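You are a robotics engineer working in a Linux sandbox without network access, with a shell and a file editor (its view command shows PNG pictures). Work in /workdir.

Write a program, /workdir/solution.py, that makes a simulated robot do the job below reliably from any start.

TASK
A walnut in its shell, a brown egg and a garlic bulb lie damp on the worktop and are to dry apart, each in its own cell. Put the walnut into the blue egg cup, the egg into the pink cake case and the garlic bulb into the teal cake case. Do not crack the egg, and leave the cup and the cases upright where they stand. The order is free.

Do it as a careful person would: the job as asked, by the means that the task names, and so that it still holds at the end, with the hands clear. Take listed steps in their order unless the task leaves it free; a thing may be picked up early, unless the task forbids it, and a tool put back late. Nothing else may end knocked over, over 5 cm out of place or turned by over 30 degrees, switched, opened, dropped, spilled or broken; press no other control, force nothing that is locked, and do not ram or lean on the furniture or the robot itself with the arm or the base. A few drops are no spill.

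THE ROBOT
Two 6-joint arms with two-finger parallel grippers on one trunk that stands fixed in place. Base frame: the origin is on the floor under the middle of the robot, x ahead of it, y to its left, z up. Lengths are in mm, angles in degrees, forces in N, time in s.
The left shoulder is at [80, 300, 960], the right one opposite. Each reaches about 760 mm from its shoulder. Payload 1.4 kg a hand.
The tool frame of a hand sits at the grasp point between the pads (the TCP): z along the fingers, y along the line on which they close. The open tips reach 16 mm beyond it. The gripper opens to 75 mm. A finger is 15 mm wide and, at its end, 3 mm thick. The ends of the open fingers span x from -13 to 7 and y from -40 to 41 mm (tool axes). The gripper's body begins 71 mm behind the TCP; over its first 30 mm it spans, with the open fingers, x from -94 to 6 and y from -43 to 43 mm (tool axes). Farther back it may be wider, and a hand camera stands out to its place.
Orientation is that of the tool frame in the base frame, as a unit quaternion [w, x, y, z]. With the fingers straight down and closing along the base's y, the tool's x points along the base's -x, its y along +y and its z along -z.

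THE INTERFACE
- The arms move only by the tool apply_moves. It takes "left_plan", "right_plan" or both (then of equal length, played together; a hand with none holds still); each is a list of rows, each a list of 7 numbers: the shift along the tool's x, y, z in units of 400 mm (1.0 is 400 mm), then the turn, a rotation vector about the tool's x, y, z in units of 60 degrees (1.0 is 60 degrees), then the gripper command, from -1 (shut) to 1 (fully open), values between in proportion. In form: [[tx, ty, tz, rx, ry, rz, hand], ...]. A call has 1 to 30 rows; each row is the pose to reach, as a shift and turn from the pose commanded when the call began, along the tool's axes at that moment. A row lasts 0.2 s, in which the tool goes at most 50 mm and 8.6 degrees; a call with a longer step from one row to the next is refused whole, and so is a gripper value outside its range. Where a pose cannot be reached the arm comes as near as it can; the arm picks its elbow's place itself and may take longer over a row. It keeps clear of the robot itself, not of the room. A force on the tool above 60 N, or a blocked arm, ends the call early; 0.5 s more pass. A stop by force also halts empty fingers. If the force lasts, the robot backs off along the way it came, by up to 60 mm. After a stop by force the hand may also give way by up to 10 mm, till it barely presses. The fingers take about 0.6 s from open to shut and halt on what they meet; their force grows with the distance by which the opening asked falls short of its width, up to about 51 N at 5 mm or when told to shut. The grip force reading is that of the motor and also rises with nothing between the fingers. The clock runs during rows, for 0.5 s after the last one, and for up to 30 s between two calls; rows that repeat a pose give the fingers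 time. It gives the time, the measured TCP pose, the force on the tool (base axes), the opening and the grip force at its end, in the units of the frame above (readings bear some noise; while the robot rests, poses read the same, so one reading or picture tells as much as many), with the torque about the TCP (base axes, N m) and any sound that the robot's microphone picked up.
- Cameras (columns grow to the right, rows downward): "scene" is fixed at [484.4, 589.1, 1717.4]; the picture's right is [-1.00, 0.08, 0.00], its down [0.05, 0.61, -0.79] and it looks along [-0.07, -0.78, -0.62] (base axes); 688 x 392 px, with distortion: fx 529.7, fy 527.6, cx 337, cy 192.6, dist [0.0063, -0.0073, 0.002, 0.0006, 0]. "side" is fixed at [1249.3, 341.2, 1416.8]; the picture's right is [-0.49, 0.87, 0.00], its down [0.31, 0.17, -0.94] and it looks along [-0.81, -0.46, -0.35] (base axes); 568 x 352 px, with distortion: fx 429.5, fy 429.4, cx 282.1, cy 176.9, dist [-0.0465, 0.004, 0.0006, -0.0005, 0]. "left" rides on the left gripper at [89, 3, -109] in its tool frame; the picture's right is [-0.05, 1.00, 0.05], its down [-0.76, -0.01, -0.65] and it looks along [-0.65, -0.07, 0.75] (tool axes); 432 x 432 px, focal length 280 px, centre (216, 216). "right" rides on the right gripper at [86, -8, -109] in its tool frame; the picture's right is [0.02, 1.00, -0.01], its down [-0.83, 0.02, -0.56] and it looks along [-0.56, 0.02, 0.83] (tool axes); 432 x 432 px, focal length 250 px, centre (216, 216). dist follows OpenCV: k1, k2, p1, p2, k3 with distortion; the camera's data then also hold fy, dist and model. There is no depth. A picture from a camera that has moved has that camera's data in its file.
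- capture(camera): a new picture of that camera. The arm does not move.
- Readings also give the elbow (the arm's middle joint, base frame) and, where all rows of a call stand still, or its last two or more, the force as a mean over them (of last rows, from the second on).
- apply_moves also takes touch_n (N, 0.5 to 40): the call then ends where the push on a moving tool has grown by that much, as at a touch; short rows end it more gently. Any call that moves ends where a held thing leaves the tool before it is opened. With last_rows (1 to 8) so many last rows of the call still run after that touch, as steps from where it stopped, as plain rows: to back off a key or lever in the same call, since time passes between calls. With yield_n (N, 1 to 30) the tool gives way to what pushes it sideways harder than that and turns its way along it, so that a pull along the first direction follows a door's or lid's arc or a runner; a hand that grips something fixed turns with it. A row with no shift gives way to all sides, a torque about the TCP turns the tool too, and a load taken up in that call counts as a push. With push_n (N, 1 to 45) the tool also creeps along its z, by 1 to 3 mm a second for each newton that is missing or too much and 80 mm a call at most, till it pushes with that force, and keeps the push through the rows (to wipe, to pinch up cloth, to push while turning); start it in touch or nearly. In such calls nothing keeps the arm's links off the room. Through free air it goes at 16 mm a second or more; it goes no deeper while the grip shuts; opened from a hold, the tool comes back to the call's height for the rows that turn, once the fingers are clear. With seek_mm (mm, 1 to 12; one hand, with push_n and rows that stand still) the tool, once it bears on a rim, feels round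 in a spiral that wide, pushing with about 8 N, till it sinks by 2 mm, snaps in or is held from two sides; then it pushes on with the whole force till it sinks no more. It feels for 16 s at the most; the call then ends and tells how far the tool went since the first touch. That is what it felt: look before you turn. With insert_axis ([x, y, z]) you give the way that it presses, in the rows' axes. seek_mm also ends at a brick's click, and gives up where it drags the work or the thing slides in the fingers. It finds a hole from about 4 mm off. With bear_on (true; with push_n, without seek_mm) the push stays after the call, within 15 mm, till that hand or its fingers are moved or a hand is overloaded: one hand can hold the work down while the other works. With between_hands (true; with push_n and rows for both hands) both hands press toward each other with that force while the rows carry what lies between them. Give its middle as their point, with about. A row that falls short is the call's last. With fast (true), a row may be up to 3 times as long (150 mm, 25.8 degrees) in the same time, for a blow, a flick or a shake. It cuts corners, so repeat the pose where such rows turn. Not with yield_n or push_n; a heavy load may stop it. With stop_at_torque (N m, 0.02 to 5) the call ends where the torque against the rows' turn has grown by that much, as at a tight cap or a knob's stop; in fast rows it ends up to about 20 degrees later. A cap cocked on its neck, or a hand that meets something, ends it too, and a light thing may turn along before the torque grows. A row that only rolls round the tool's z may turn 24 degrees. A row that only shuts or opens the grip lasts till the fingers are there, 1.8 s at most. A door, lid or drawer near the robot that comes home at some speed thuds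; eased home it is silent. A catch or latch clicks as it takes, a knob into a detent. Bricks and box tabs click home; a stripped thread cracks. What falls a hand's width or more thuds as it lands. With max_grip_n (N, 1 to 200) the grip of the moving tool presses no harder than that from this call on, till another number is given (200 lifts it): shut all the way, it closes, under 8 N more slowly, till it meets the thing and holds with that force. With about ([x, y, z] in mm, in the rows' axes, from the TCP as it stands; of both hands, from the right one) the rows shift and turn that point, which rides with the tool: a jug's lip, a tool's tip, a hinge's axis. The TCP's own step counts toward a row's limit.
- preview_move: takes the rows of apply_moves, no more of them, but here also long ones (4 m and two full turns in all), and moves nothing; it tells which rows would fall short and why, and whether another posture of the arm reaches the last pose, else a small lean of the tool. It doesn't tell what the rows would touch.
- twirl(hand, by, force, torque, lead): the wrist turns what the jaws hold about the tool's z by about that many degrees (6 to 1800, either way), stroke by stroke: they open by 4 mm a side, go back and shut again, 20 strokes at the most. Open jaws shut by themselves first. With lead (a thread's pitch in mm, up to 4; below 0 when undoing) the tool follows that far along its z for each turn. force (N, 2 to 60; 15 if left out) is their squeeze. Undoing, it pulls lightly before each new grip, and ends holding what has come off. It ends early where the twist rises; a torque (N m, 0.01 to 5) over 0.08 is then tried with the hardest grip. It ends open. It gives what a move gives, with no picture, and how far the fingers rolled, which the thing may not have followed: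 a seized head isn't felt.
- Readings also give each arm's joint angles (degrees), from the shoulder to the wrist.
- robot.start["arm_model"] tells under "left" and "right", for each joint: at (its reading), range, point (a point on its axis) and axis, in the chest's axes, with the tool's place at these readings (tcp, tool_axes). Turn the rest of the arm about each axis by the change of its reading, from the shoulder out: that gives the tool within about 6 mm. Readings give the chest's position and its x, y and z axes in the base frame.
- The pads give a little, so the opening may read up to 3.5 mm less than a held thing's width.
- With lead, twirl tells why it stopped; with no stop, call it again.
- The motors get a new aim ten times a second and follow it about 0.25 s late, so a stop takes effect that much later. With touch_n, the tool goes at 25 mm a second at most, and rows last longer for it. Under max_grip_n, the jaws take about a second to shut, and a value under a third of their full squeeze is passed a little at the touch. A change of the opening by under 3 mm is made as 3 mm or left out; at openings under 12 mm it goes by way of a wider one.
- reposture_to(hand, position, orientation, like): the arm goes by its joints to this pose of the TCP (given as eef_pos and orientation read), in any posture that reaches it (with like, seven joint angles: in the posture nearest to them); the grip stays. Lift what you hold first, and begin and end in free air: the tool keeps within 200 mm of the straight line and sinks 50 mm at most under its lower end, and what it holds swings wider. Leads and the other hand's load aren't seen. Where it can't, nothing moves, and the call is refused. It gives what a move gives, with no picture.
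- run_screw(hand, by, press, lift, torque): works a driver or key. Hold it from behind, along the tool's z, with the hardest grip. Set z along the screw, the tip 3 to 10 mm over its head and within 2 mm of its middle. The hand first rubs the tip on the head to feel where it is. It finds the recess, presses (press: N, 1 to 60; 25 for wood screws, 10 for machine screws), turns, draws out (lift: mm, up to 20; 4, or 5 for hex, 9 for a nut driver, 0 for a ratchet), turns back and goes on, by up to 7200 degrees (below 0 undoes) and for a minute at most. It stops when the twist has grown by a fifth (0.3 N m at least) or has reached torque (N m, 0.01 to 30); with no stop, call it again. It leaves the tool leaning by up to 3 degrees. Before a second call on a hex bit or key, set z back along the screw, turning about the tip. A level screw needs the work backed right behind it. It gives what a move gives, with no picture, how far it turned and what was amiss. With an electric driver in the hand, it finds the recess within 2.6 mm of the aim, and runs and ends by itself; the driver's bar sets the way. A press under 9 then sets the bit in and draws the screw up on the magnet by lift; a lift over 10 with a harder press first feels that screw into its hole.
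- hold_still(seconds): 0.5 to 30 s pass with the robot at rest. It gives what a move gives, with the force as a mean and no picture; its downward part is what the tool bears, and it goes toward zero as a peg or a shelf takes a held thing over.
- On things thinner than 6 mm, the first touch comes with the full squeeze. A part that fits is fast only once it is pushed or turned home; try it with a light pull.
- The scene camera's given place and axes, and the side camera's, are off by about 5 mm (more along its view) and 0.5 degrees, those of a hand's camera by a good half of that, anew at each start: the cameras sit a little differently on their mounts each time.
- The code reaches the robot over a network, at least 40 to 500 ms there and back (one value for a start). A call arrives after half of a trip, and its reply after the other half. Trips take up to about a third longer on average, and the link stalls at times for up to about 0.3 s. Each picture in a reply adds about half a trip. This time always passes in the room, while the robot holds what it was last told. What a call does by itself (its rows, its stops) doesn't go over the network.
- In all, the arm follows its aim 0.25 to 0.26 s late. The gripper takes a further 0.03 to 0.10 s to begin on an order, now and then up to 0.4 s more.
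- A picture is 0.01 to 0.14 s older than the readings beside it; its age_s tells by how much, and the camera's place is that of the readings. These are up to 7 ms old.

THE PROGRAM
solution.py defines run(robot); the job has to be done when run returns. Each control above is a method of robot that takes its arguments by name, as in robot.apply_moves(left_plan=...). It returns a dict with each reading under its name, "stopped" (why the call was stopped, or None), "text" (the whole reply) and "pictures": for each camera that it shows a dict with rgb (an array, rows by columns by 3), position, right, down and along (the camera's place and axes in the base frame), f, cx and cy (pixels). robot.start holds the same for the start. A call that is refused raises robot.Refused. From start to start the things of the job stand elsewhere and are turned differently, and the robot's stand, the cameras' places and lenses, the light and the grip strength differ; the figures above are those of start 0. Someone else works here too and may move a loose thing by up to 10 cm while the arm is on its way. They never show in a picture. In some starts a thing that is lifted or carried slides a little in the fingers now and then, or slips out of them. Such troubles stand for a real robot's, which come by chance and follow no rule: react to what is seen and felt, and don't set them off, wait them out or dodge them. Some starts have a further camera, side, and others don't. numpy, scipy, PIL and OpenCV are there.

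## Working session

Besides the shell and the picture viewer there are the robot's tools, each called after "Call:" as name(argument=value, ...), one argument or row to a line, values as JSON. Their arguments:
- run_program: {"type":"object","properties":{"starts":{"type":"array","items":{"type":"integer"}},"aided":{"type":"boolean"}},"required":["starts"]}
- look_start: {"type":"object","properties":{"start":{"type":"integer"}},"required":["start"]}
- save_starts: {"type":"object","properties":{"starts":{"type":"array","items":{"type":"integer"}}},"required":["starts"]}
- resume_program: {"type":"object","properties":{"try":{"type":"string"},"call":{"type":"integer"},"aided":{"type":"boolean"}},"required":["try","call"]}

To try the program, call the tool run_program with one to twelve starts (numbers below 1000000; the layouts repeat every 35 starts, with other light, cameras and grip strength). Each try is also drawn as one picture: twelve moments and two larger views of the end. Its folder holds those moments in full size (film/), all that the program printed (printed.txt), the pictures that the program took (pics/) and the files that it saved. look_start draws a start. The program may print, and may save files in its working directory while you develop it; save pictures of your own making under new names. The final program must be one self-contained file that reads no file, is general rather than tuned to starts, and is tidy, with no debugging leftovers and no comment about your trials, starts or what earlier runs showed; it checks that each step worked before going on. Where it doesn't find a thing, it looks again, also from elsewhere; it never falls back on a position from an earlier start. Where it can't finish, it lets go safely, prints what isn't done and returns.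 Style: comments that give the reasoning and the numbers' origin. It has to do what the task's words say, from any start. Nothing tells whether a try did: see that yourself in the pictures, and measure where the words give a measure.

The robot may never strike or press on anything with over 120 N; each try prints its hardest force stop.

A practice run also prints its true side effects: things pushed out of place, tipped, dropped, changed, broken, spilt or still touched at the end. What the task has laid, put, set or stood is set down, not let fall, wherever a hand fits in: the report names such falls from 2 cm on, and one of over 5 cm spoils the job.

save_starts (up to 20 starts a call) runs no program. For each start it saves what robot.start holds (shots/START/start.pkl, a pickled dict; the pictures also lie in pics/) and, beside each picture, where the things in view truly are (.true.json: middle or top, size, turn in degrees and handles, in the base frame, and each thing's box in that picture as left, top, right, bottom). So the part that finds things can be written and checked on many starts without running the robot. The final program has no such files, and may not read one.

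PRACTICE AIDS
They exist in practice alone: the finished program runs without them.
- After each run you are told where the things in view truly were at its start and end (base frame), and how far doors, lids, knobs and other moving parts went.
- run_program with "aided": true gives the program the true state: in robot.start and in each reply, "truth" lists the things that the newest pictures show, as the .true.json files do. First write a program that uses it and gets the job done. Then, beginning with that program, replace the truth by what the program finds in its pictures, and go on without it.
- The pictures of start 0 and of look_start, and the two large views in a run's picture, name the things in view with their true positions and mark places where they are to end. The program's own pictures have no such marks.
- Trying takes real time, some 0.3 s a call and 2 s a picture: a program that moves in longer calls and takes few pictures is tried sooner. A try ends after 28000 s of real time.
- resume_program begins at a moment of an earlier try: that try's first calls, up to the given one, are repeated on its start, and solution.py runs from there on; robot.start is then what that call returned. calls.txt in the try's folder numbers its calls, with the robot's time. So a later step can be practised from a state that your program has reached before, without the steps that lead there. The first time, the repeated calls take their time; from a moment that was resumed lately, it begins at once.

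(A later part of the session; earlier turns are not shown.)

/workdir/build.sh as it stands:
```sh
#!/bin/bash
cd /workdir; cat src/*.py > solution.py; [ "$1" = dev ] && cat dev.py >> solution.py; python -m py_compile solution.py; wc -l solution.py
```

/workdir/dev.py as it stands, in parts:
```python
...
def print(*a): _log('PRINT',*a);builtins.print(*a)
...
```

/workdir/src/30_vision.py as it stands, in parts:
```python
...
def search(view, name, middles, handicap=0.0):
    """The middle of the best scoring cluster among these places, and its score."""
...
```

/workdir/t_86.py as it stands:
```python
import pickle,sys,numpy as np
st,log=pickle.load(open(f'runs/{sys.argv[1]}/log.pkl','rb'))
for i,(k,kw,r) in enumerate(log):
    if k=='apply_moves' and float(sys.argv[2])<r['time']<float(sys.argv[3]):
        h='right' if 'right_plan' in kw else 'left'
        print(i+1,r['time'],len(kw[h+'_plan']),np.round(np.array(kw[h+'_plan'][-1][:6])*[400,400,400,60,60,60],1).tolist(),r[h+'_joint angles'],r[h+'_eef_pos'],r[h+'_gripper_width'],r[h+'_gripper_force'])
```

```bash
cd /workdir && cat src/70*; cat runs/048_start297/printed.txt | tail -80
```

```text
# ------------------------------------------------------------------- the job

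TRIES = 6  # setbacks with one thing before it is given up
FAR = 660.0  # beyond this the hand has to lie flat to get there
ROLLED = 20.0  # pads that lean more than this hold a thing by their lower edges


class Job:
    def __init__(self, robot):
        self.robot, self.world = robot, Map()
        self.arms = [Arm(robot, self.world, hand) for hand in HANDS]
        self.fixed = [camera for camera in CAMERAS if camera in robot.start["pictures"] and camera not in HANDS]
        self.busy, self.fetched, self.setbacks = None, set(), dict.fromkeys(JOBS, 0)

    def survey(self, pictures=None):
        """Look through the fixed cameras; gives the things that they show in their cells."""
        world, placed = self.world, set()
        for camera in self.fixed:
            view = View(camera, (pictures or self.robot.capture(camera=camera)["pictures"])[camera])
            for arm in self.arms:
                arm.mask(view)
            world.take_in(view, np.r_[view.origin, turn_of(view.axes)], world.sought())
            placed |= {thing for thing in world.placed if world.shows_placed(view, thing)}
        return placed

    def rise(self, arm):
        """Straight up first: the hands start below the worktop's edge, or in the sink."""
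        place, _ = arm.pose()
        place[2] = max(place[2], self.world.table + 110)
        axes = attitude(arm.home_swing, np.arange(0.0, 60.0, 2.0), 0.0)
        joints, _ = inverse(arm.hand, place, axes)
        arm.follow([joints[np.argmin(arm.plan.strain(place, axes))]], 35)
        self.park(arm)

    def park(self, arm):
        place = PIVOT[arm.hand] + turn(arm.home_swing * UP) @ [235, 0, 75]
        arm.travel((place, attitude(arm.home_swing, 12.0, 0.0)), 30)
        arm.anchor()

    def take(self, arm):
        """Only one arm is out at a time."""
        if self.busy not in (None, arm):
            self.park(self.busy)
        self.busy = arm
        return arm

    def seek(self, name):
        """Find a thing that the map lacks: by the fixed cameras, then by the hands' from high up."""
        if name not in self.world.stays:
            self.take(None)
            self.survey()
        for arm, swing in [(arm, swing) for arm in self.arms[::-1] for swing in (0, 30, -30)]:
            if name in self.world.stays:
                return
            place = PIVOT[arm.hand] + turn(swing * UP) @ [340, 0, 120]
            self.take(arm).travel((place, attitude(swing, 15.0, 0.0)), 30)
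            arm.look()
        if name not in self.world.stays:
            raise Setback(f"the {name} is nowhere to be seen")

    def inspect(self, arm, name):
        """See the thing with the hand camera, or strike it off the map."""
        world, arm.opening = self.world, OPEN
        for azimuth in (0, 25, -25):
            # Until this camera has seen something, the hand may be 35 mm lower than read.
            margin = 30 if arm.hand in world.cameras else 55
            arm.travel(arm.plan.look(name, margin, azimuth).pose(world), margin - 10)
            if name in arm.look():
                return
            self.survey()
        world.refuted.append((name, world.middle(name)))
        del world.stays[name]
        raise Setback(f"the {name} was not where it was expected")

    def close_in(self, arm, aim):
        """Bring the open fingers round the thing in stages, with a look at each; gives the last aim."""
        world, rolled = self.world, slope(aim.axes) > ROLLED
        # A flat hand has its body within millimetres of the worktop.
        slack = 1.0 if aim.choice[1] > 50 else 3.0
        arm.opening = aim.opening
        arm.settle(aim.approach(world, READY - 10), 8)
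        for out in (20, 3, 0) if rolled else (20, 3):
            if out == 0:
                # The lower finger has to draw in, or the hand would stand on it.
                aim.play = 3.5
                arm.set_fingers(aim.opening)
            before = world.middle(aim.name)
            arm.settle(aim.approach(world, out), 4 if out else 2, slack)
            # Fingers and their shadow may hide it, so only the first look of the first try must show it.
            missed = aim.name not in arm.look() and out == 20 and not self.setbacks[aim.name]
            if missed or length(world.middle(aim.name) - before) > 9:
                raise Setback(f"the {aim.name} was not in its place as the hand came down")
            if arm.plan.strain(*aim.pose(world)) > 1:
                # It lies farther out than was thought, which takes a flatter hand.
                aim = arm.plan.grasp(aim.name, aim)
        if rolled:
            arm.settle(aim.pose(world, up=4), 1.5, slack)
        if arm.settle(aim.pose(world), 1.5, slack if rolled else 2 * slack) > 9:
            raise Setback(f"the hand did not get down to the {aim.name}")
        if rolled:
            arm.look()
            place, axes = arm.pose()
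            beyond = overhang((world.middle(aim.name) - place) @ axes)
            # 5 mm off its middle, a walnut's shell slants by 20 degrees and may be squeezed
            # out of reach. That is risked only where a new approach could hardly do better.
            if beyond > 5 + max(overhang(aim.offset), 0.5 * self.setbacks[aim.name]):
                raise Setback(f"the {aim.name} lies {beyond:.0f} mm beyond the pads' corners")
            # A step of the fingers into a shell outruns the force limit, and only a walnut stands that.
            if aim.name == "walnut" and arm.plan.room(aim)[0] < 2:
                arm.scoop(aim.width - 3)
        return aim

    def pick(self, arm, thing):
        """Grip and lift the thing; tells whether the grip is a sound one."""
        world = self.world
        self.inspect(arm, thing)
        aim = arm.plan.grasp(thing)
        for _ in range(5):
            stay = world.stays[thing]
            arm.travel(aim.approach(world, READY))
            if thing not in arm.look():
                self.inspect(arm, thing)
            moved = world.stays[thing] != stay
            aim = arm.plan.grasp(thing, None if moved else aim)
            if not moved and length(turn_of(aim.axes @ arm.pose()[1].T)) < 12:
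                break
        aim = self.close_in(arm, aim)
        arm.set_fingers(0, max_grip_n=GRIP_FORCE if overhang(aim.offset) < -5 else LIGHT_GRIP)
        if not 0.7 * aim.width < arm.width < aim.width + 8:
            raise Setback(f"the fingers shut to {arm.width:.0f} mm on the {thing}, not to {aim.width:.0f}")
        place, axes = arm.pose()
        arm.load = Load(thing, (world.middle(thing) - place) @ axes * [1, 0, 1], axes, world.oval(thing))
        del world.stays[thing]
        world.held = thing
        arm.lift()
        arm.look()
        return (slope(axes) < ROLLED and length(arm.load.offset - GRIP_POINT[thing]) < 5
                and arm.width < 2 * world.scale(thing) * HALF_AXES[thing][1] + 4)

    def set_down(self, arm):
        load, (place, axes) = arm.load, arm.pose()
        aim = arm.plan.rest(load, place + axes @ load.offset, arm.width)
        arm.travel(aim.pose(self.world, up=LIFT - 2))
        arm.settle(aim.pose(self.world), 2, slack=7)
        place, axes = arm.pose()
        self.world.begin_stay(load.name, place + axes @ load.offset)
        arm.let_go()

    def put(self, arm, cell):
        world, thing = self.world, arm.load.name
        aim = arm.plan.release(arm.load, cell, arm.width)
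        for stay_low in (True, False, False, False):
            arm.travel(aim.pose(world, up=12), stay_low=stay_low)
            arm.look()
            aim = arm.plan.release(arm.load, cell, arm.width, aim)
            if length((aim.pose(world)[0] - arm.pose()[0])[:2]) < 15:
                break
        arm.settle(aim.pose(world, up=7), 3.5)
        # No turn of the wrist now: that may overshoot, and an egg breaks where it tips its case.
        if arm.settle(aim.pose(world), 1.5, slack=7) > 8:
            raise Setback(f"the {thing} did not get down into the {cell}")
        world.placed.add(thing)
        arm.let_go()
        self.confirm(arm, thing)

    def confirm(self, arm, thing):
        """See the thing in its cell with the hand camera, or count it as not placed."""
        world = self.world
        for azimuth in (None, 0, 30):
            if azimuth is not None:
                arm.travel(arm.plan.look(JOBS[thing], 30, azimuth).pose(world))
            arm.look()
            arm.opening = OPEN
            if world.shows_placed(arm.view, thing):
                return
        world.placed.remove(thing)
        raise Setback(f"the {thing} is not seen in the {JOBS[thing]}")

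    def distance(self, arm, name):
        return length((self.world.foot(name) - PIVOT[arm.hand])[:2])

    def nearest_arm(self, *names):
        return min(self.arms, key=lambda arm: max(self.distance(arm, name) for name in names))

    def transfer(self, thing):
        cell = JOBS[thing]
        self.seek(cell)
        self.seek(thing)
        arm = self.take(self.nearest_arm(thing, cell))
        self.inspect(arm, cell)
        if self.pick(arm, thing) or thing in self.fetched:
            self.put(arm, cell)
        else:
            # A poor grip only serves to fetch the thing to where a sound one can be had.
            self.set_down(arm)
            self.fetched.add(thing)

    def recover(self):
        """After a setback: empty the hand, park the arm and look at everything anew."""
        world, arm, lost = self.world, self.busy, None
        if arm is None:
            return
        if arm.overstretched:
            arm.rebend()
        if arm.load:
            arm.set_fingers(0)
            if arm.width > HALF_AXES[arm.load.name][1]:
                self.set_down(arm)
            else:
                lost, arm.load, world.held = world.held, None, None
        if arm.opening == 0:
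            arm.set_fingers(arm.width + 12)
        place, _ = arm.pose()
        if place[2] < world.table + 80:
            arm.back_off(READY)
        arm.opening = OPEN
        if lost and length((place - world.foot(JOBS[lost]))[:2]) < 45:
            # It may have slipped straight into its cell.
            world.placed.add(lost)
            self.attempt(self.confirm, arm, lost)
        self.take(None)
        self.survey()

    def review(self):
        """See that all still lies in its cell: by the fixed cameras or else from close by."""
        self.take(None)
        for thing in sorted(self.world.placed - self.survey()):
            self.confirm(self.take(self.nearest_arm(JOBS[thing])), thing)
        self.take(None)

    def attempt(self, step, *arguments):
        """Tells whether the step worked, and prints what was amiss."""
        try:
            step(*arguments)
        except (Setback, self.robot.Refused, np.linalg.LinAlgError) as setback:
            print(f"Setback: {setback}.")
            return False
        return True

    def next_thing(self):
        """The nearest thing that is left, for up to three tries in a row.

        Far ones go first, as the wrist then lies too low to clear a filled cell.
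        """
        def urgency(thing):
            reach = self.distance(self.nearest_arm(thing), thing) if thing in self.world.stays else FAR
            return self.setbacks[thing] // 3, reach <= FAR, reach

        left = [thing for thing in JOBS if thing not in self.world.placed and self.setbacks[thing] < TRIES]
        return min(left, key=urgency, default=None)

    def fill_cells(self):
        while thing := self.next_thing():
            if not self.attempt(self.transfer, thing):
                self.setbacks[thing] += 1
                if not any(self.attempt(self.recover) for _ in range(3)):
                    if self.busy and self.busy.load:
                        self.busy.lay_down()
                    raise Setback("the arm does not come free")
        self.review()

    def work(self):
        self.attempt(self.survey, self.robot.start["pictures"])
        for arm in self.arms:
            self.attempt(self.rise, arm)
        self.attempt(self.survey)
        # Further rounds mend what the review finds amiss.
        if not any(self.attempt(self.fill_cells) for _ in range(3)):
            self.attempt(self.recover)
        for thing in JOBS:
            if thing not in self.world.placed:
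                print(f"Not done: the {thing} is not in the {JOBS[thing]}.")


def run(robot):
    Job(robot).work()
Setback: the hand did not get down to the garlic.
Setback: the hand did not get down to the garlic.
```

```bash
cd /workdir && ls runs/048_start297; cat lg.sh; cat dev.py | head -120
```

```text
calls.txt
film
film.png
log.pkl
out.txt
pics
printed.txt
solution.py
v001.jpg
v002.jpg
v003.jpg
v004.jpg
v005.jpg
v006.jpg
v007.jpg
v008.jpg
v009.jpg
v010.jpg
v011.jpg
v012.jpg
v013.jpg
v014.jpg
v015.jpg
v016.jpg
v017.jpg
v018.jpg
v019.jpg
v020.jpg
v021.jpg
v022.jpg
v023.jpg
v024.jpg
v025.jpg
v026.jpg
v027.jpg
v028.jpg
v029.jpg
v030.jpg
v031.jpg
v032.jpg
v033.jpg
v034.jpg
v035.jpg
v036.jpg
v037.jpg
v038.jpg
v039.jpg
v040.jpg
v041.jpg
v042.jpg
v043.jpg
v044.jpg
v045.jpg
v046.jpg
v047.jpg
v048.jpg
v049.jpg
v050.jpg
v051.jpg
v052.jpg
v053.jpg
v054.jpg
v055.jpg
v056.jpg
v057.jpg
v058.jpg
v059.jpg
v060.jpg
v061.jpg
v062.jpg
#!/bin/bash
# lg.sh RUN t0 t1
awk -v a=$2 -v b=$3 '$1+0>=a && $1+0<=b' runs/$1/out.txt | grep -v "  path" | sed 's/ q \[.*//; s/table [0-9.]* \[[^]]*\]//; s/array//g; s/  */ /g' | cut -c1-170


# ---- dev instrumentation
import builtins,pickle,time,traceback,sys
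np.set_printoptions(precision=1,suppress=True,linewidth=220)
_f=open('out.txt','w');_S={'t':0,'n':0,'truth':None,'log':[]}
_ORD=['walnut','blue cup','egg','pink case','garlic','teal case']
def _log(*a): builtins.print(f"{_S['t']:.0f}",*a,file=_f,flush=True)
def print(*a): _log('PRINT',*a);builtins.print(*a)
def _wrap(cls,name,after):
    f=getattr(cls,name)
    def g(self,*a,**k):
        t=time.process_time();r=f(self,*a,**k);after(self,r,a,time.process_time()-t);return r
    setattr(cls,name,g)
def _pl(kind):
    def after(s,r,a,t):
        w=a[2]+LET_GO if kind=='rest' else r.width
        p=r.pose(s.world);P=(p[0][None],p[1][None])
        _log('PLAN',kind,r.name,s.hand,'r',round(length((s.world.foot(r.name)+r.shift-PIVOT[s.hand])[:2])),r.choice,'slope',round(slope(r.axes)),'w',round(w,1),'strain',s.strain(*P),'gaps',np.ravel(s.gaps(*P,w,ignore=r.name if kind in('grasp','cover') else None)),'q',s.readings(*P)[0][0],f'{t:.1f}s')
    return after
for _k in('look','grasp','release','rest'): _wrap(Planner,_k,_pl(_k))
def _pa(s,r,a,t):
    if a[3]:
        P,A=s.world.tool_poses(s.hand,r);_log('  carry',np.rint((P+A@a[3].offset)[::2,2]-s.world.table-half_height(a[3].name)).astype(int),f'{t:.1f}s')
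_wrap(Planner,'path',_pa)
_wrap(Arm,'travel',lambda s,r,a,t:_log('  travel err',s.pose()[0]-a[0][0],_tr()) if s.load else 0)
_wrap(Arm,'settle',lambda s,r,a,t:_log('  settle err',s.pose()[0]-a[0][0],'Fz',_S['r'][s.hand+'_ft_force'][2],_tr()))
_wrap(Arm,'set_fingers',lambda s,r,a,t:_log('  fingers',a,s.width,_S['r'][s.hand+'_gripper_force'],'tcp',s.pose()[0]-s.world.table*UP,_tr()))
_wrap(Arm,'lift',lambda s,r,a,t:_log('  LIFT',s.pose()[0]-s.world.table*UP,_tr()))
def _tr():
    o=[]
    for t in (_S['truth'] or [])[:6]:
        k=(t['name'],t.get('centre'))
        if k not in _S['t0'] and k[0] in('walnut','egg cup','egg','garlic','silicone cake case'):
            _S['t0'].append(k);o.append(f"{k[0][-4:]}@{k[1][0]:.0f},{k[1][1]:.0f},{k[1][2]-_S['z']:.0f}/{t.get('tilt')}")
    return ' '.join(o)
_o=outline
def outline(view,name,middle,oval):
    N=_o(view,name,middle,oval);c=unit((middle-view.origin)@view.axes)
    for n in N:
        t=unit(c-n*(n@c));w=np.cross(n,t)*.008
        view.__dict__.setdefault('marks',[]).append(view.project(view.origin+100*np.array([t-w,t+w])@view.axes.T))
    return N
def _took(m,seen,a,t):
    v=a[0];im=np.clip(v.rgb,0,255).astype(np.uint8).copy();_S['n']+=1
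    cs,_=cv2.findContours(v.hidden,cv2.RETR_LIST,cv2.CHAIN_APPROX_SIMPLE);cv2.drawContours(im,cs,-1,(0,160,255),1)
    for k in getattr(v,'marks',[]): cv2.line(im,*[tuple(np.rint(x*16).astype(int)) for x in k],(255,0,0),1,cv2.LINE_AA,4)
    cv2.putText(im,f"{_S['n']} t{_S['t']:.0f}",(4,22),0,.7,(255,0,0),2);cv2.imwrite(f"v{_S['n']:03d}.jpg",im[...,::-1])
    new=[NAMES[i] for i in m.kinds[_S.get('k',0):]];_S['k']=len(m.kinds)
    _log('VIEW',_S['n'],v.camera,''.join(n[0] if n in seen else '.' for n in _ORD),'table',round(m.table,1),m.fit['error'][-1] if len(m.shots) else '',{n:m.foot(n)[:2] for n in new if n in m.stays} or '',_tr())
_wrap(Map,'take_in',_took)
def _sp(m,r,a,t):
    if JOBS[a[1]] in m.stays:
        s=match_filled(a[0],a[1],m.foot(JOBS[a[1]])+disc(20,2.)).max()
        if s>.3 or a[1] in m.placed: _log('  FILLED',a[0].camera,a[1],a[1] in m.placed,round(s,2))
_wrap(Map,'shows_placed',_sp)
_lg=Arm.let_go
def _let(s):
    T=_S['truth'];L=s.load;c=JOBS[L.name]
    if T and L.name in s.world.placed:
        p,A=s.pose();f=s.world.foot(c);near=lambda k,x:min((np.array(t['centre']) for t in T if t['name'] in k),key=lambda v:length(v-x),default=x*0)
        o=s.plan.outward(c);B=np.array([o,np.cross(UP,o),UP]);d=near((L.name,),p)-near(('egg cup','silicone cake case'),f)*[1,1,0]-_S['z']*UP
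        _log('REL',L.name,'true',B@d,'est-true',B@(p+A@L.offset-f-d),'first-true',B@(p+A@L.first-f-d))
    _lg(s)
Arm.let_go=_let
_li=Load.__init__
def _li2(s,*a): _li(s,*a);s.first=s.offset.copy()
Load.__init__=_li2
_wrap(Arm,'find_load',lambda s,r,a,t:_log('  load',s.load.offset,s.width))
class _R:
    def __init__(s,r): s.r=r;s.start=r.start;s.Refused=r.Refused;_S['z']=r.start['truth'][0]['foot_top_z'][0] if 'truth' in r.start else 0;_S['t0']=[(t['name'],t.get('centre')) for t in r.start.get('truth',[])]
    def __getattr__(s,k):
        def f(**kw):
            r=getattr(s.r,k)(**kw)
            if 'time' in r: _S['t']=r['time'];_S['r']=r
            _S['truth']=r.get('truth');_S['log'].append((k,kw,{a:b for a,b in r.items() if a!='truth'}))
            for l in r['text'].split('\n'):
                if any(w in l for w in('reach','sound','hear','stop','thud')): _log('  !!',l[:200])
            return r
        return f
_run=run
def run(robot):
    try: _run(_R(robot))
    except Exception: print(traceback.format_exc()[-300:])
    _log('END');pickle.dump((robot.start,_S['log']),open('log.pkl','wb'))
```

```bash
cd /workdir && ./build.sh && python -m pyflakes solution.py; awk 'length>120{print FILENAME": "FNR": "length}' solution.py; grep -n -i "start \|trial\|tried\|run " solution.py | head -20
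```

```text
1457 solution.py
8:looked at again and the thing is tried anew.
316:    cell's colour has to run round the near half of the rim.
632:            trial = copy.deepcopy(self)
635:                    trial.begin_stay(name, middle)
636:                trial.outlines[self.last_shot(view.camera), trial.stays[name]] = normals
637:            return trial.solve() + MOVE_EVIDENCE * len(moved), moved, trial
667:        choices = RANDOM.uniform(low, high, (1500, len(low))) if start is None else start[None]
668:        for spread in np.geomspace(0.15 if start is None else 0.04, 0.003, 12):
934:            run = np.r_[0, np.cumsum(steps)]
935:            apart = np.abs(run - run[:, None])
1208:        """Straight up first: the hands start below the worktop's edge, or in the sink."""
python3.13: No module named pyflakes
```

```bash
cd /workdir && grep -n "PRINT" runs/048_start297/out.txt; grep -n "garlic" runs/048_start297/out.txt | cut -c1-200 | head -20
```

```text
85:122 PRINT Setback: the hand did not get down to the garlic.
104:155 PRINT Setback: the hand did not get down to the garlic.
1:0 VIEW 1 scene wbepgt table 911.2 [ 0.  -0.  -0.  -0.  -0.  -0.1] {'pink case': array([562.6, 214.3]), 'teal case': array([660.1, 163.7]), 'blue cup': array([505. , 373.4]), 'egg': array([692.2, 303
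7:13 PLAN look garlic left r 671 [ -0.8  37.8  97.   15.    0.  117.2] slope 37 w 75.0 strain [0.] gaps [73.9 79.2] q [-33.   44.4  43.   51.7  -6.6  95.5] 0.1s
9:16 PLAN grasp garlic left r 670 [-1.1 53.3  6.3 -1.   0.   6.  11. ] slope 5 w 43.4 strain [0.] gaps [ 3.  48.7] q [-27.1  58.3  40.1  24.6  -2.8  10. ] 0.7s
10:21 VIEW 7 left ....g. table 909.2 [ 0.8  0.4  0.3  2.9  3.1 -3.6] {'garlic': array([720.1, -20.3])} rlic@720,-10,18/29
11:21 PLAN grasp garlic left r 734 [  9.8  63.  -48.5   3.9   0.   11.    9.7] slope 42 w 42.5 strain [0.] gaps [ 0.1 57.4] q [-26.2  70.9  24.6  18.3 -11.3 -49.2] 0.8s
13:25 PLAN grasp garlic left r 728 [ 11.6  61.8 -45.8   3.3   0.   10.1  10.3] slope 39 w 42.4 strain [0.] gaps [ 0.  58.4] q [-26.6  70.2  24.5  20.2 -13.2 -47.8] 0.6s
37:61 VIEW 14 left wb.p.. table 908.2 [ 0.8  0.4  0.2  3.3  4.1 -3. ] {'garlic': array([599.9,  61.6])} 
74:102 PLAN look garlic left r 597 [ -0.4  30.   77.9  13.5   0.  117.3] slope 29 w 75.0 strain [-0.] gaps [88.6 78. ] q [-32.2  39.8  43.3  62.3  -7.   74.9] 0.1s
76:104 PLAN grasp garlic left r 598 [ 0.3 37.5 -0.4 -1.   0.   6.  11. ] slope 0 w 43.2 strain [0.] gaps [ 7.8 45.1] q [-25.3  51.9  43.6  42.2  -4.2   2.1] 0.8s
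78:109 PLAN grasp garlic left r 598 [ 0.1 37.4  0.2 -1.   0.   6.  11. ] slope 0 w 43.1 strain [0.] gaps [ 7.8 45.8] q [-25.6  51.9  43.5  42.4  -4.3   2.7] 0.7s
85:122 PRINT Setback: the hand did not get down to the garlic.
93:134 PLAN look garlic left r 598 [ -0.4  29.2  78.9  -0.6   0.  110.6] slope 29 w 75.0 strain [0.] gaps [82.5 71.8] q [-30.8  40.5  43.5  62.1  -6.5  77.1] 0.1s
95:136 PLAN grasp garlic left r 598 [-0.  37.3 -0.4 -1.   0.   6.  11. ] slope 0 w 43.2 strain [0.] gaps [ 7.8 45.5] q [-25.5  52.   43.5  42.4  -4.3   2.1] 0.9s
97:141 PLAN grasp garlic left r 598 [-0.3 37.3 -0.4 -1.   0.   6.  11. ] slope 0 w 43.2 strain [0.] gaps [ 7.8 45.3] q [-25.4  51.9  43.6  42.4  -4.2   2.4] 0.7s
104:155 PRINT Setback: the hand did not get down to the garlic.
112:166 PLAN look garlic left r 597 [ -0.5  30.2  76.7  15.    0.  116. ] slope 29 w 75.0 strain [0.] gaps [87.5 77.1] q [-32.7  40.   43.3  61.8  -7.5  73.4] 0.1s
114:169 PLAN grasp garlic left r 597 [ 0.2 37.3  0.1 -1.   0.   6.  11. ] slope 0 w 43.1 strain [0.] gaps [ 7.8 45.5] q [-25.5  51.8  43.7  42.3  -4.6   2.3] 1.5s
116:174 PLAN grasp garlic left r 598 [-0.4 37.2  0.2 -1.   0.   6.  11. ] slope 0 w 43.1 strain [0.] gaps [ 7.8 45. ] q [-25.4  51.9  43.6  42.4  -4.2   2.9] 1.2s
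140:202 REL garlic true [-5.6  1.7 41. ] est-true [-0.4 -6.4  1.6] first-true [ 0.8 -6.4  3.3]
145:208   FILLED left garlic True 1.0
```

```bash
cd /workdir && ./lg.sh 048_start297 100 210; python t_86.py 048_start297 112 123 | cut -c1-220
```

```text
102 VIEW 23 left ...pgt 
102 PLAN look garlic left r 597 [ -0.4 30. 77.9 13.5 0. 117.3] slope 29 w 75.0 strain [-0.] gaps [88.6 78. ]
104 VIEW 24 left ....g. 
104 PLAN grasp garlic left r 598 [ 0.3 37.5 -0.4 -1. 0. 6. 11. ] slope 0 w 43.2 strain [0.] gaps [ 7.8 45.1]
109 VIEW 25 left ....gt 
109 PLAN grasp garlic left r 598 [ 0.1 37.4 0.2 -1. 0. 6. 11. ] slope 0 w 43.1 strain [0.] gaps [ 7.8 45.8]
112 settle err [-3.1 0.1 -3.7] Fz 0.8 
116 settle err [-10.7 -6.6 2.2] Fz 2.1 
116 VIEW 26 left ....gt 
120 settle err [-8. -4.5 2.3] Fz -2.5 
120 VIEW 27 left ....gt 
122 settle err [-9.9 -4.7 -1.7] Fz 0.8 
122 PRINT Setback: the hand did not get down to the garlic.
126 settle err [-0.9 2.8 -4.9] Fz 2.8 
130 VIEW 28 scene ..epgt 
130 FILLED scene walnut True 1.0
130 VIEW 29 side ..epgt 
130 FILLED side walnut True 1.0
130 PLAN look teal case left r 607 [ -0.6 30.6 78.5 14.3 0. 113.4] slope 30 w 75.0 strain [0.] gaps [78.3 50.9]
134 VIEW 30 left ...pgt 
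134 PLAN look garlic left r 598 [ -0.4 29.2 78.9 -0.6 0. 110.6] slope 29 w 75.0 strain [0.] gaps [82.5 71.8]
136 VIEW 31 left ....gt 
136 PLAN grasp garlic left r 598 [-0. 37.3 -0.4 -1. 0. 6. 11. ] slope 0 w 43.2 strain [0.] gaps [ 7.8 45.5]
141 VIEW 32 left ....gt 
141 PLAN grasp garlic left r 598 [-0.3 37.3 -0.4 -1. 0. 6. 11. ] slope 0 w 43.2 strain [0.] gaps [ 7.8 45.3]
141 settle err [-5.4 -1.3 0.2] Fz 3.2 
145 settle err [-7.3 -2.3 2. ] Fz -2.4 
145 VIEW 33 left ....gt 
148 settle err [-8.4 -3.8 0.4] Fz -2.2 
148 VIEW 34 left ....gt 
155 settle err [-10.4 -6.3 -2.5] Fz -0.2 
155 PRINT Setback: the hand did not get down to the garlic.
158 settle err [-0.8 3.4 -0.2] Fz -3.7 
162 VIEW 35 scene ..epgt 
162 FILLED scene walnut True 1.0
162 VIEW 36 side ..epgt 
162 FILLED side walnut True 1.0
162 PLAN look teal case left r 607 [ -0.4 30.7 78.4 14. 0. 115.4] slope 30 w 75.0 strain [0.] gaps [80. 52.3]
166 VIEW 37 left ...pgt 
166 PLAN look garlic left r 597 [ -0.5 30.2 76.7 15. 0. 116. ] slope 29 w 75.0 strain [0.] gaps [87.5 77.1]
169 VIEW 38 left ....g. 
169 PLAN grasp garlic left r 597 [ 0.2 37.3 0.1 -1. 0. 6. 11. ] slope 0 w 43.1 strain [0.] gaps [ 7.8 45.5]
174 VIEW 39 left ....gt 
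174 PLAN grasp garlic left r 598 [-0.4 37.2 0.2 -1. 0. 6. 11. ] slope 0 w 43.1 strain [0.] gaps [ 7.8 45. ]
174 settle err [-3.9 0.9 5.5] Fz -3.0 
180 settle err [-8. -2.8 -1.9] Fz 0.9 
180 VIEW 40 left ....gt 
184 settle err [-3.3 -2.4 -1.8] Fz -3.1 
184 VIEW 41 left ....gt 
187 settle err [-2.3 0.1 -0.2] Fz -3.0 
190 fingers (0,) 39.2 14.8 tcp [601. 60.3 26.7] rlic@616,62,19/29
191 LIFT [598.8 60.8 33.8] rlic@614,63,26/29
191 load [0.6 0. 9.1] 39.2
191 VIEW 42 left .....t rlic@615,63,26/29
191 PLAN release teal case left r 607 [ 1.1 41. -0. 40.8 0.3] slope 0 w 46.2 strain [0.] gaps [31.3 2.5]
191 carry [ 7 13 13 13 13 20 28 36 42 45 42 37 32] 0.2s
194 travel err [-58.7 -51.7 -26.1] rlic@601,105,24/29
194 load [0.9 0. 9. ] 39.2
194 VIEW 43 left .....t 
194 PLAN release teal case left r 607 [ 0.2 40.8 -0.3 40.6 0.3] slope 0 w 46.2 strain [-0.] gaps [31.3 2.5]
194 carry [10 17 25 32 38 43 44 44 43 40 38 36 32] 0.2s
197 travel err [-2.6 -1.4 -4.5] rlic@655,154,47/26
197 load [0.9 0. 9. ] 39.2
197 VIEW 44 left .....t 
197 PLAN release teal case left r 607 [ 0.8 41. 0. 40.6 0. ] slope 0 w 46.2 strain [0.] gaps [31.3 2.5]
197 settle err [-4.6 -4.1 -0.2] Fz 2.6 
202 settle err [-6.6 -3.1 2.2] Fz 1.4 rlic@652,155,41/27 case@657,152,15/0
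202 REL garlic true [-5.6 1.7 41. ] est-true [-0.4 -6.4 1.6] first-true [ 0.8 -6.4 3.3]
204 fingers (46.2,) 46.4 0.0 tcp [637.8 150.4 50.3] rlic@659,152,22/68 case@657,151,15/0
205 fingers (43.199999999999996,) 43.2 0.1 tcp [640. 151.1 54.1] 
208 settle err [ 6.2 6.5 -1.5] Fz 2.5 
208 VIEW 45 left ..e... 
208 FILLED left garlic True 1.0
208 PLAN look pink case left r 501 [ -0. 28. 30.8 15. 0. 118. ] slope 14 w 75.0 strain [-0.] gaps [97.7 78. ]
210 VIEW 46 left ..ep.. 
210 PLAN look egg left r 622 [ -0.6 32.3 81.1 11.5 0. 115.8] slope 32 w 75.0 strain [-0.] gaps [83.1 72.9]
82 112.1 1 [4.5, -0.6, 5.8, 0.0, 0.7, 0.0] [24.6, 54.2, 0.0, 28.6, 56.1, 93.8, -2.8] [605.6, 64.9, 994.6] 65.9 0.0
83 113.5 2 [9.8, -7.1, 17.8, 0.4, 1.3, 0.5] [24.8, 55.8, 0.0, 28.2, 55.4, 93.5, -2.9] [608.2, 60.2, 983.7] 65.9 0.2
84 114.5 1 [4.1, -3.7, 5.3, 0.2, 0.7, 0.3] [24.9, 56.8, 0.0, 28.6, 55.5, 93.5, -2.9] [607.3, 59.4, 970.7] 65.9 0.1
85 115.6 1 [-7.5, -1.6, -7.1, 0.1, -1.3, 0.1] [25.4, 56.6, 0.0, 27.9, 55.6, 93.7, -2.9] [606.5, 55.0, 976.7] 65.9 0.0
87 117.4 2 [8.7, -3.5, 17.2, 0.2, 1.0, 0.2] [25.5, 56.9, 0.0, 29.8, 53.0, 93.7, -2.8] [610.9, 51.8, 966.4] 65.9 0.1
88 118.7 1 [3.7, -0.5, 4.5, 0.0, 0.6, 0.0] [25.5, 57.3, 0.0, 31.0, 52.8, 93.6, -2.8] [608.6, 52.8, 955.5] 65.9 0.0
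89 119.7 1 [-2.7, 0.1, 0.5, -0.0, -0.6, -0.0] [25.5, 58.0, 0.0, 28.8, 53.1, 93.7, -2.9] [612.4, 50.8, 961.3] 65.9 0.0
91 121.4 1 [4.2, -0.5, 5.0, 0.0, 0.6, 0.0] [25.5, 58.5, 0.0, 29.0, 52.9, 93.6, -2.9] [612.7, 50.5, 956.0] 65.9 0.0
92 122.5 1 [1.7, -0.2, 2.0, 0.0, 0.3, 0.0] [25.5, 58.6, 0.0, 29.8, 52.6, 93.6, -2.8] [611.8, 50.6, 950.5] 65.9 0.0
```

```bash
cd /workdir && cat > t_fin.py <<'E'
import sys,re,glob,numpy as np
for run in sys.argv[1:]:
    G=[];R=[];T=[]
    for f in sorted(glob.glob(f'runs/{run}_*/out.txt')):
        last=None
        for l in open(f):
            m=re.search(r'settle err \[([^\]]*)\]',l)
            if m: last=np.array(m.group(1).split(),float)
            if 'fingers (0,)' in l and last is not None: G.append((np.linalg.norm(last),f[5:17],l.split()[0],last));last=None
            if ' REL ' in l:
                v=[np.array(x.split(),float) for x in re.findall(r'\[([^\]]*)\]',l)]
                R.append((np.linalg.norm(last),f[5:17],l.split()[0],l.split()[2],last,v[0],v[1]))
    print(run,'grip',np.round(sorted(g[0] for g in G),1))
    print(run,'rel',np.round(sorted(g[0] for g in R),1))
    print(run,'true off',np.round(sorted(np.linalg.norm(g[5][:2]) for g in R),1))
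    print(run,'est-true',np.round(sorted(np.linalg.norm(g[6][:2]) for g in R),1))
    for g in sorted(R,key=lambda g:-g[0])[:5]: print('  ',*g[1:])
E
python t_fin.py 046 048
```

```text
046 grip [0.2 0.6 0.7 0.9 0.9 1.  1.1 1.1 1.1 1.2 1.2 1.3 1.3 1.4 1.4 1.4 1.4 1.4
 1.4 1.6 1.6 1.6 1.6 1.7 1.7 1.7 1.8 1.9 2.  2.  2.1 2.4 2.4 2.5 2.5 2.6
 2.6 2.7 2.9 2.9 3.  3.1 3.4 3.9 4.  4.8 5.7 5.9 8.3]
046 rel [0.6 0.7 0.8 0.8 0.9 1.  1.  1.1 1.1 1.1 1.2 1.2 1.2 1.3 1.4 1.4 1.4 1.4
 1.5 1.5 1.6 1.7 1.7 1.8 1.9 2.  2.  2.  2.2 2.3 2.3 2.4 2.5 3.  3.3]
046 true off [0.  0.  0.  0.9 1.  1.  1.4 1.4 1.4 1.4 1.4 1.4 1.4 1.4 1.4 2.  2.  2.2
 2.8 3.  3.1 3.2 3.2 3.6 3.6 3.6 4.2 4.5 4.5 4.5 4.5 5.4 6.3 8.  8.1]
046 est-true [0.6 0.7 0.8 0.9 0.9 1.1 1.2 1.4 1.6 1.6 1.7 1.9 1.9 1.9 2.  2.4 2.6 2.6
 2.7 2.8 2.9 3.  3.1 3.3 3.4 3.5 3.7 3.8 3.8 3.9 4.2 4.2 5.8 6.4 6.6]
   046_start290 112 garlic [-3.1 -0.5 -1. ] [-4.7  6.6 53. ] [-2.  -2.2 -0.7]
   046_start286 86 garlic [-1.4 -2.6 -0. ] [ 1.2 -2.8 44. ] [-1.7  0.  -1.4]
   046_start282 111 walnut [ 0.7 -0.1 -2.4] [ 0.  0. 59.] [-0.7 -0.5  0.6]
   046_start303 154 garlic [-1.5 -1.8  0.2] [-8.  -0.5 42. ] [ 6.2 -1.5 -1.1]
   046_start261 210 walnut [ 0.2 -1.1 -2. ] [-5.4 -0.1 58. ] [ 3.7 -1.1 -0.8]
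048 grip [0.6 0.7 0.8 0.8 0.9 1.  1.  1.  1.2 1.2 1.3 1.3 1.3 1.4 1.4 1.4 1.4 1.4
 1.5 1.5 1.5 1.6 1.6 1.6 1.7 1.8 1.8 1.8 1.9 1.9 1.9 1.9 1.9 2.  2.2 2.3
 2.3 2.3 2.5 2.6 2.7 2.8 2.8 4.1 6.  6.2 6.2 7.3]
048 rel [0.5 0.9 0.9 0.9 0.9 1.2 1.2 1.3 1.3 1.3 1.3 1.4 1.4 1.4 1.4 1.5 1.5 1.5
 1.5 1.5 1.6 1.7 1.7 1.7 1.7 1.8 1.9 1.9 1.9 2.  2.2 2.7 4.  4.1 4.2 7.6]
048 true off [ 0.9  1.   1.   1.   1.   1.   1.4  2.   2.2  2.2  2.2  2.2  2.2  2.3
  2.8  2.8  2.9  3.2  3.6  4.1  4.1  4.5  4.9  5.   5.4  5.9  6.4  6.4
  6.7  7.2  7.6  9.  10.  11.  11.2 11.7]
048 est-true [ 0.7  0.7  0.8  1.1  1.3  1.4  1.5  1.6  1.8  1.8  1.9  1.9  2.3  2.6
  3.   3.1  3.2  3.5  3.6  3.7  3.8  4.   4.   4.7  5.1  5.3  5.7  5.7
  6.4  6.6  7.   7.6  7.6  7.8  9.3 19. ]
   048_start297 202 garlic [-6.6 -3.1  2.2] [-5.6  1.7 41. ] [-0.4 -6.4  1.6]
   048_start309 73 garlic [-4.  -0.6 -1. ] [-11.   -0.2  44. ] [ 6.6 -0.2 -4.1]
   048_start325 86 garlic [-4.   0.8 -0.7] [10.  -0.1 54. ] [-18.1   5.9  11.9]
   048_start338 100 garlic [-3.   2.6 -0. ] [-11.2   3.4  41. ] [ 7.6 -0.7  2.8]
   048_start318 87 garlic [-0.6 -1.2  2.4] [-4.9  0.7 51. ] [ 3.6 -0.2 -3.3]
```

```bash
cd /workdir && grep " REL " runs/048_*/out.txt | sed 's/runs.//; s/.out.txt//' | awk '{print}' | grep -v walnut; grep " REL walnut" runs/048_*/out.txt | sed 's/runs.//; s/.out.txt//'; ./lg.sh 048_start325 60 92
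```

```text
048_start287:38 REL garlic true [ 2.  -0.4 45. ] est-true [-1.2  0.8 -5.3] first-true [-1.6  0.8 -1. ]
048_start287:140 REL egg true [-0.4 -0.9 44. ] est-true [-1.4  1.1 -1.1] first-true [-1.1  1.1 -0.8]
048_start288:39 REL garlic true [-9.3 -6.2 46. ] est-true [ 7.9  4.9 -3.5] first-true [ 8.1  4.9 -2. ]
048_start288:70 REL egg true [-7.2 -0.8 45. ] est-true [ 3.2  0.2 -0.8] first-true [ 4.   0.2 -1.5]
048_start289:72 REL garlic true [-1.8  1.3 47. ] est-true [ 3.1 -0.4 -3.8] first-true [-0.2 -0.4 -2.3]
048_start289:109 REL egg true [-6.4 -0.6 45. ] est-true [ 3.   0.5 -1.2] first-true [ 1.7  0.5 -2.3]
048_start291:46 REL garlic true [ 3.4 -3.7 40. ] est-true [-4.2  3.3  2.1] first-true [-3.6  3.3  2.9]
048_start291:83 REL egg true [-5.3 -1.2 45. ] est-true [ 1.7  0.9 -0.5] first-true [2.3 0.9 0.1]
048_start297:202 REL garlic true [-5.6  1.7 41. ] est-true [-0.4 -6.4  1.6] first-true [ 0.8 -6.4  3.3]
048_start297:280 REL egg true [ 1.8  1.4 41. ] est-true [-2.7 -2.3  1.9] first-true [-1.3 -2.4  1.9]
048_start302:66 REL garlic true [-2. -2. 44.] est-true [-0.2  1.3 -0.1] first-true [0.5 1.3 1. ]
048_start302:99 REL egg true [ 0.9 -0.4 46. ] est-true [-4.   0.3  0.7] first-true [-3.7  0.3  0.5]
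048_start303:101 REL garlic true [-8.9 -1.5 43. ] est-true [7.8 0.1 0.7] first-true [8.  0.1 0.7]
048_start303:135 REL egg true [ 4.5  0.2 44. ] est-true [-7.6 -0.4  2.7] first-true [-8.2 -0.4  3.6]
048_start309:73 REL garlic true [-11.   -0.2  44. ] est-true [ 6.6 -0.2 -4.1] first-true [ 6.  -0.2 -2. ]
048_start309:108 REL egg true [ 4.1 -0.3 43. ] est-true [-6.9  0.9  5.7] first-true [-8.1  0.9  2.4]
048_start314:87 REL garlic true [-0.8 -0.5 41. ] est-true [-0.4  0.6 -0.6] first-true [-0.3  0.6  0.3]
048_start314:132 REL egg true [ 3.   2.8 47. ] est-true [-5.3 -2.   1.8] first-true [-4.9 -2.   3.1]
048_start318:87 REL garlic true [-4.9  0.7 51. ] est-true [ 3.6 -0.2 -3.3] first-true [ 2.9 -0.1 -1.9]
048_start318:123 REL egg true [-1.6  1.5 43. ] est-true [ 0.3 -0.7  0.8] first-true [ 1.6 -0.7  1.2]
048_start325:86 REL garlic true [10.  -0.1 54. ] est-true [-18.1   5.9  11.9] first-true [-1.   0.1 -1.5]
048_start325:122 REL egg true [ 1.  -0.2 46. ] est-true [-3.7  0.4 -0.6] first-true [-3.7  0.4 -0.5]
048_start338:100 REL garlic true [-11.2   3.4  41. ] est-true [ 7.6 -0.7  2.8] first-true [ 8.  -0.7  1.8]
048_start338:144 REL egg true [ 1.3  0.5 42. ] est-true [-5.  -0.9  2.9] first-true [-5.1 -0.9  2.3]
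048_start287:73 REL walnut true [ 1.9 -1.1 62. ] est-true [-2.3 -0.1  0.7] first-true [-1.4 -0.1  0.3]
048_start288:108 REL walnut true [-2.8  0.6 61. ] est-true [ 1.1 -0.2 -1.8] first-true [ 1.2 -0.2 -1.7]
048_start289:34 REL walnut true [-2.4  1.5 61. ] est-true [ 0.3 -0.6 -0.5] first-true [ 1.9 -0.7 -1.5]
048_start291:128 REL walnut true [-6.5 -1.6 66. ] est-true [ 5.7  0.7 -3. ] first-true [ 0.6  0.9 -4.2]
048_start297:93 REL walnut true [ 2.1  0.7 58. ] est-true [-3.8 -0.   1.4] first-true [-3.9 -0.   0.5]
048_start302:132 REL walnut true [ 0.4  2.2 63. ] est-true [-2.  -1.6  0.2] first-true [-1.5 -1.6 -0. ]
048_start303:171 REL walnut true [-6.2 -1.5 65. ] est-true [ 3.8  1.4 -2.3] first-true [ 0.6  1.3 -1.8]
048_start309:183 REL walnut true [ 0.6  0.8 56. ] est-true [-1.8 -0.1  1.2] first-true [-6.5 -0.2  4.5]
048_start314:182 REL walnut true [-3.1 -0.8 63. ] est-true [ 1.8  0.6 -2.3] first-true [-1.5  0.6  0.5]
048_start318:163 REL walnut true [-0.6 -0.8 58. ] est-true [-1.3  0.8 -2.4] first-true [-1.2  0.8 -0.2]
048_start325:159 REL walnut true [-3.5 -0.7 63. ] est-true [ 1.4  0.8 -1.4] first-true [-0.2  0.8 -1.5]
048_start338:192 REL walnut true [-7.5 -1.1 65. ] est-true [ 4.5  1.2 -3.6] first-true [ 1.1  1.  -2.1]
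60 VIEW 15 right ..epg. 
60 PLAN grasp garlic right r 456 [-0.1 32. 0. -1. 0. 6. 11. ] slope 0 w 42.5 strain [-0.] gaps [ 7.6 72.3]
62 settle err [-3.6 1.3 3.5] Fz 1.7 
64 settle err [-1.3 1.2 3.5] Fz 1.6 
64 VIEW 16 right ...pg. 
66 settle err [-1.5 0.8 1.7] Fz 0.4 
66 VIEW 17 right ...pg. 
68 settle err [-1.5 0.3 -0.4] Fz 0.4 
71 fingers (0,) 41.0 12.6 tcp [ 510. -326.2 22.8] 
72 LIFT [ 511. -324.8 33.5] rlic@525,-325,29/1
72 load [-3. -0. 4.3] 41.0
72 VIEW 18 right ...p.. 
72 PLAN release teal case right r 747 [ 8.4 76.3 -33.8 58.2 1.7] slope 33 w 48.0 strain [0.] gaps [2.6 4.4]
72 carry [10 11 11 13 11 11 11 14 22 39 46 47 50] 0.1s
75 travel err [-116.8 20.3 -40.9] rlic@696,-342,29/25
75 load [-2.9 -0. 5. ] 41.0
75 VIEW 19 right .....t 
75 PLAN release teal case right r 747 [ 8.2 75.6 -34. 56.1 1.5] slope 33 w 48.0 strain [-0.] gaps [2.5 2.5]
75 carry [ 7 13 13 15 19 22 26 35 40 43 44 47 47] 0.1s
78 travel err [-3.9 0.4 -5.9] rlic@810,-360,62/50
78 load [-12.7 -0. -8. ] 41.0
78 VIEW 20 right .....t rlic@811,-360,62/50
78 PLAN release teal case right r 745 [ 12.6 79.6 -41.3 64.6 1.6] slope 40 w 48.0 strain [0.] gaps [ 0.7 -0.2]
78 carry [53 55 55 55 58 58 58 58 58 58 58 56 56] 0.0s
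80 travel err [-2.3 1.5 -3.1] rlic@823,-362,65/58
80 load [-16. -0. -13.8] 41.0
80 VIEW 21 right .....t 
80 PLAN release teal case right r 744 [ 9.1 80.4 -42. 66.1 2.5] slope 41 w 48.0 strain [0.] gaps [-1.9 -2. ]
83 settle err [-0.5 0.1 0.9] Fz -1.4 rlic@827,-368,62/60
86 settle err [-4. 0.8 -0.7] Fz 1.0 rlic@824,-368,54/57
86 REL garlic true [10. -0.1 54. ] est-true [-18.1 5.9 11.9] first-true [-1. 0.1 -1.5]
87 fingers (48.0,) 48.0 0.1 tcp [ 809.5 -371.6 54.1] rlic@831,-377,22/61 case@829,-380,15/0
89 fingers (44.8,) 45.0 0.0 tcp [ 809.8 -371.9 54.3] 
91 settle err [ 5. -3. -4.] Fz -0.8 rlic@831,-376,22/62 case@829,-379,15/0
91 VIEW 22 right ...... 
91 FILLED right garlic True 1.0
91 PLAN look pink case right r 515 [ -0. 28. -28.1 15. 0. 129.6] slope 13 w 75.0 strain [0.] gaps [108.8 90.9]
```

```bash
cd /workdir && ./lg.sh 048_start338 75 102 | cut -c1-130; echo; ./lg.sh 048_start288 14 42 | cut -c1-130
```

```text
76 settle err [-2.3 -2.4 1.4] Fz -1.3 
79 settle err [-0.5 -0.3 3.4] Fz 1.7 
79 VIEW 16 right ....g. 
81 settle err [-1. -0.9 2.6] Fz 1.5 
81 VIEW 17 right ....g. 
83 settle err [-2. -0.5 0.8] Fz 0.7 
86 fingers (0,) 40.6 14.0 tcp [ 460. -402.5 26.2] rlic@477,-397,19/0
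87 LIFT [ 459.7 -402. 34.6] rlic@476,-397,26/1
87 load [-3. 0. 6.9] 40.6
87 VIEW 18 right ...... 
87 PLAN release teal case right r 703 [-2.1 61. 0.1 43.5 1.2] slope 0 w 47.6 strain [0.] gaps [3.1 2.6]
87 carry [ 9 11 13 13 13 11 11 11 11 25 42 44 35] 0.1s
89 travel err [-266.5 -63.4 -22.4] rlic@504,-398,27/3
89 load [-3.4 0. 6.5] 40.6
89 VIEW 19 right ...... 
89 PLAN release teal case right r 703 [-0.9 61.2 0.1 44. 0.8] slope 0 w 47.6 strain [-0.] gaps [2.5 2.5]
89 carry [ 9 11 11 13 13 13 11 11 13 34 44 44 36] 0.1s
94 travel err [-2.5 -0.8 6.2] rlic@755,-340,60/32
94 load [-3.4 0. 6.5] 40.6
94 VIEW 20 right .....t 
94 PLAN release teal case right r 704 [-2.5 61.2 -0. 44. 0.5] slope 0 w 47.6 strain [0.] gaps [2.6 2.5]
97 settle err [-1.1 -0.4 0.8] Fz 0.1 rlic@757,-335,51/32
100 settle err [-3. 2.6 -0. ] Fz 1.3 rlic@756,-332,41/31
100 REL garlic true [-11.2 3.4 41. ] est-true [ 7.6 -0.7 2.8] first-true [ 8. -0.7 1.8]
101 fingers (47.6,) 47.6 0.1 tcp [ 753.5 -336.7 42.4] rlic@764,-334,23/2 case@765,-335,16/2
102 fingers (44.4,) 44.4 0.0 tcp [ 753.2 -336.8 49. ] rlic@764,-335,23/0 case@765,-336,15/0

15 VIEW 6 right ..epg. 
15 PLAN grasp garlic right r 425 [-0.2 32.3 -0. -1. 0. 6. 11. ] slope 0 w 42.7 strain [0.] gaps [ 7.7 55.9]
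17 VIEW 7 right ..e.g. 
17 PLAN grasp garlic right r 418 [ 0.2 31.9 0.2 -1. 0. 6. 11. ] slope 0 w 42.9 strain [-0.] gaps [ 7.8 56.2]
20 settle err [-0. 2.2 2.1] Fz -2.1 
22 settle err [-0.3 0.8 -0.2] Fz -1.4 
22 VIEW 8 right ..e.g. 
26 settle err [-1.3 0.2 0.3] Fz -0.1 
26 VIEW 9 right ..e.g. 
28 settle err [-1.2 -0.3 0.9] Fz 2.2 
30 fingers (0,) 42.9 9.8 tcp [ 471.2 -284.2 25.3] 
31 LIFT [ 469.9 -283.4 33.8] rlic@484,-283,27/1
31 load [-1.4 -0. 7.6] 42.9
31 VIEW 10 right ..e... 
31 PLAN release teal case right r 622 [ 2.5 43.9 0. 42.6 0.2] slope 0 w 49.9 strain [0.] gaps [30.7 2.5]
31 carry [ 6 11 13 11 13 13 13 13 26 40 44 42 34] 0.1s
33 travel err [-202.3 89.8 -27.6] rlic@483,-283,27/1
33 load [-1.3 -0. 7.7] 42.9
33 VIEW 11 right ..e... 
33 PLAN release teal case right r 623 [-0.6 44.1 -0. 42.4 0.1] slope 0 w 49.9 strain [0.] gaps [30.7 2.5]
33 carry [ 5 13 13 13 13 11 13 11 26 40 44 42 34] 0.1s
36 travel err [-3.5 -0.3 -0.2] rlic@672,-378,56/14
36 load [-1.3 -0. 7.7] 42.9
36 VIEW 12 right .....t 
36 PLAN release teal case right r 625 [ 0.8 44.8 -0. 42.2 0.1] slope 0 w 49.9 strain [-0.] gaps [30.6 2.5]
38 settle err [-1.6 -2.4 -2. ] Fz -1.0 rlic@677,-379,50/14
39 settle err [-1.4 -1. 0.3] Fz -3.8 rlic@677,-379,46/14
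39 REL garlic true [-9.3 -6.2 46. ] est-true [ 7.9 4.9 -3.5] first-true [ 8.1 4.9 -2. ]
40 fingers (49.9,) 49.9 0.1 tcp [ 674.1 -375.7 48.5] rlic@699,-368,23/19 case@702,-368,15/0
41 fingers (46.699999999999996,) 46.8 0.1 tcp [ 674.1 -375.7 48.5] 
```

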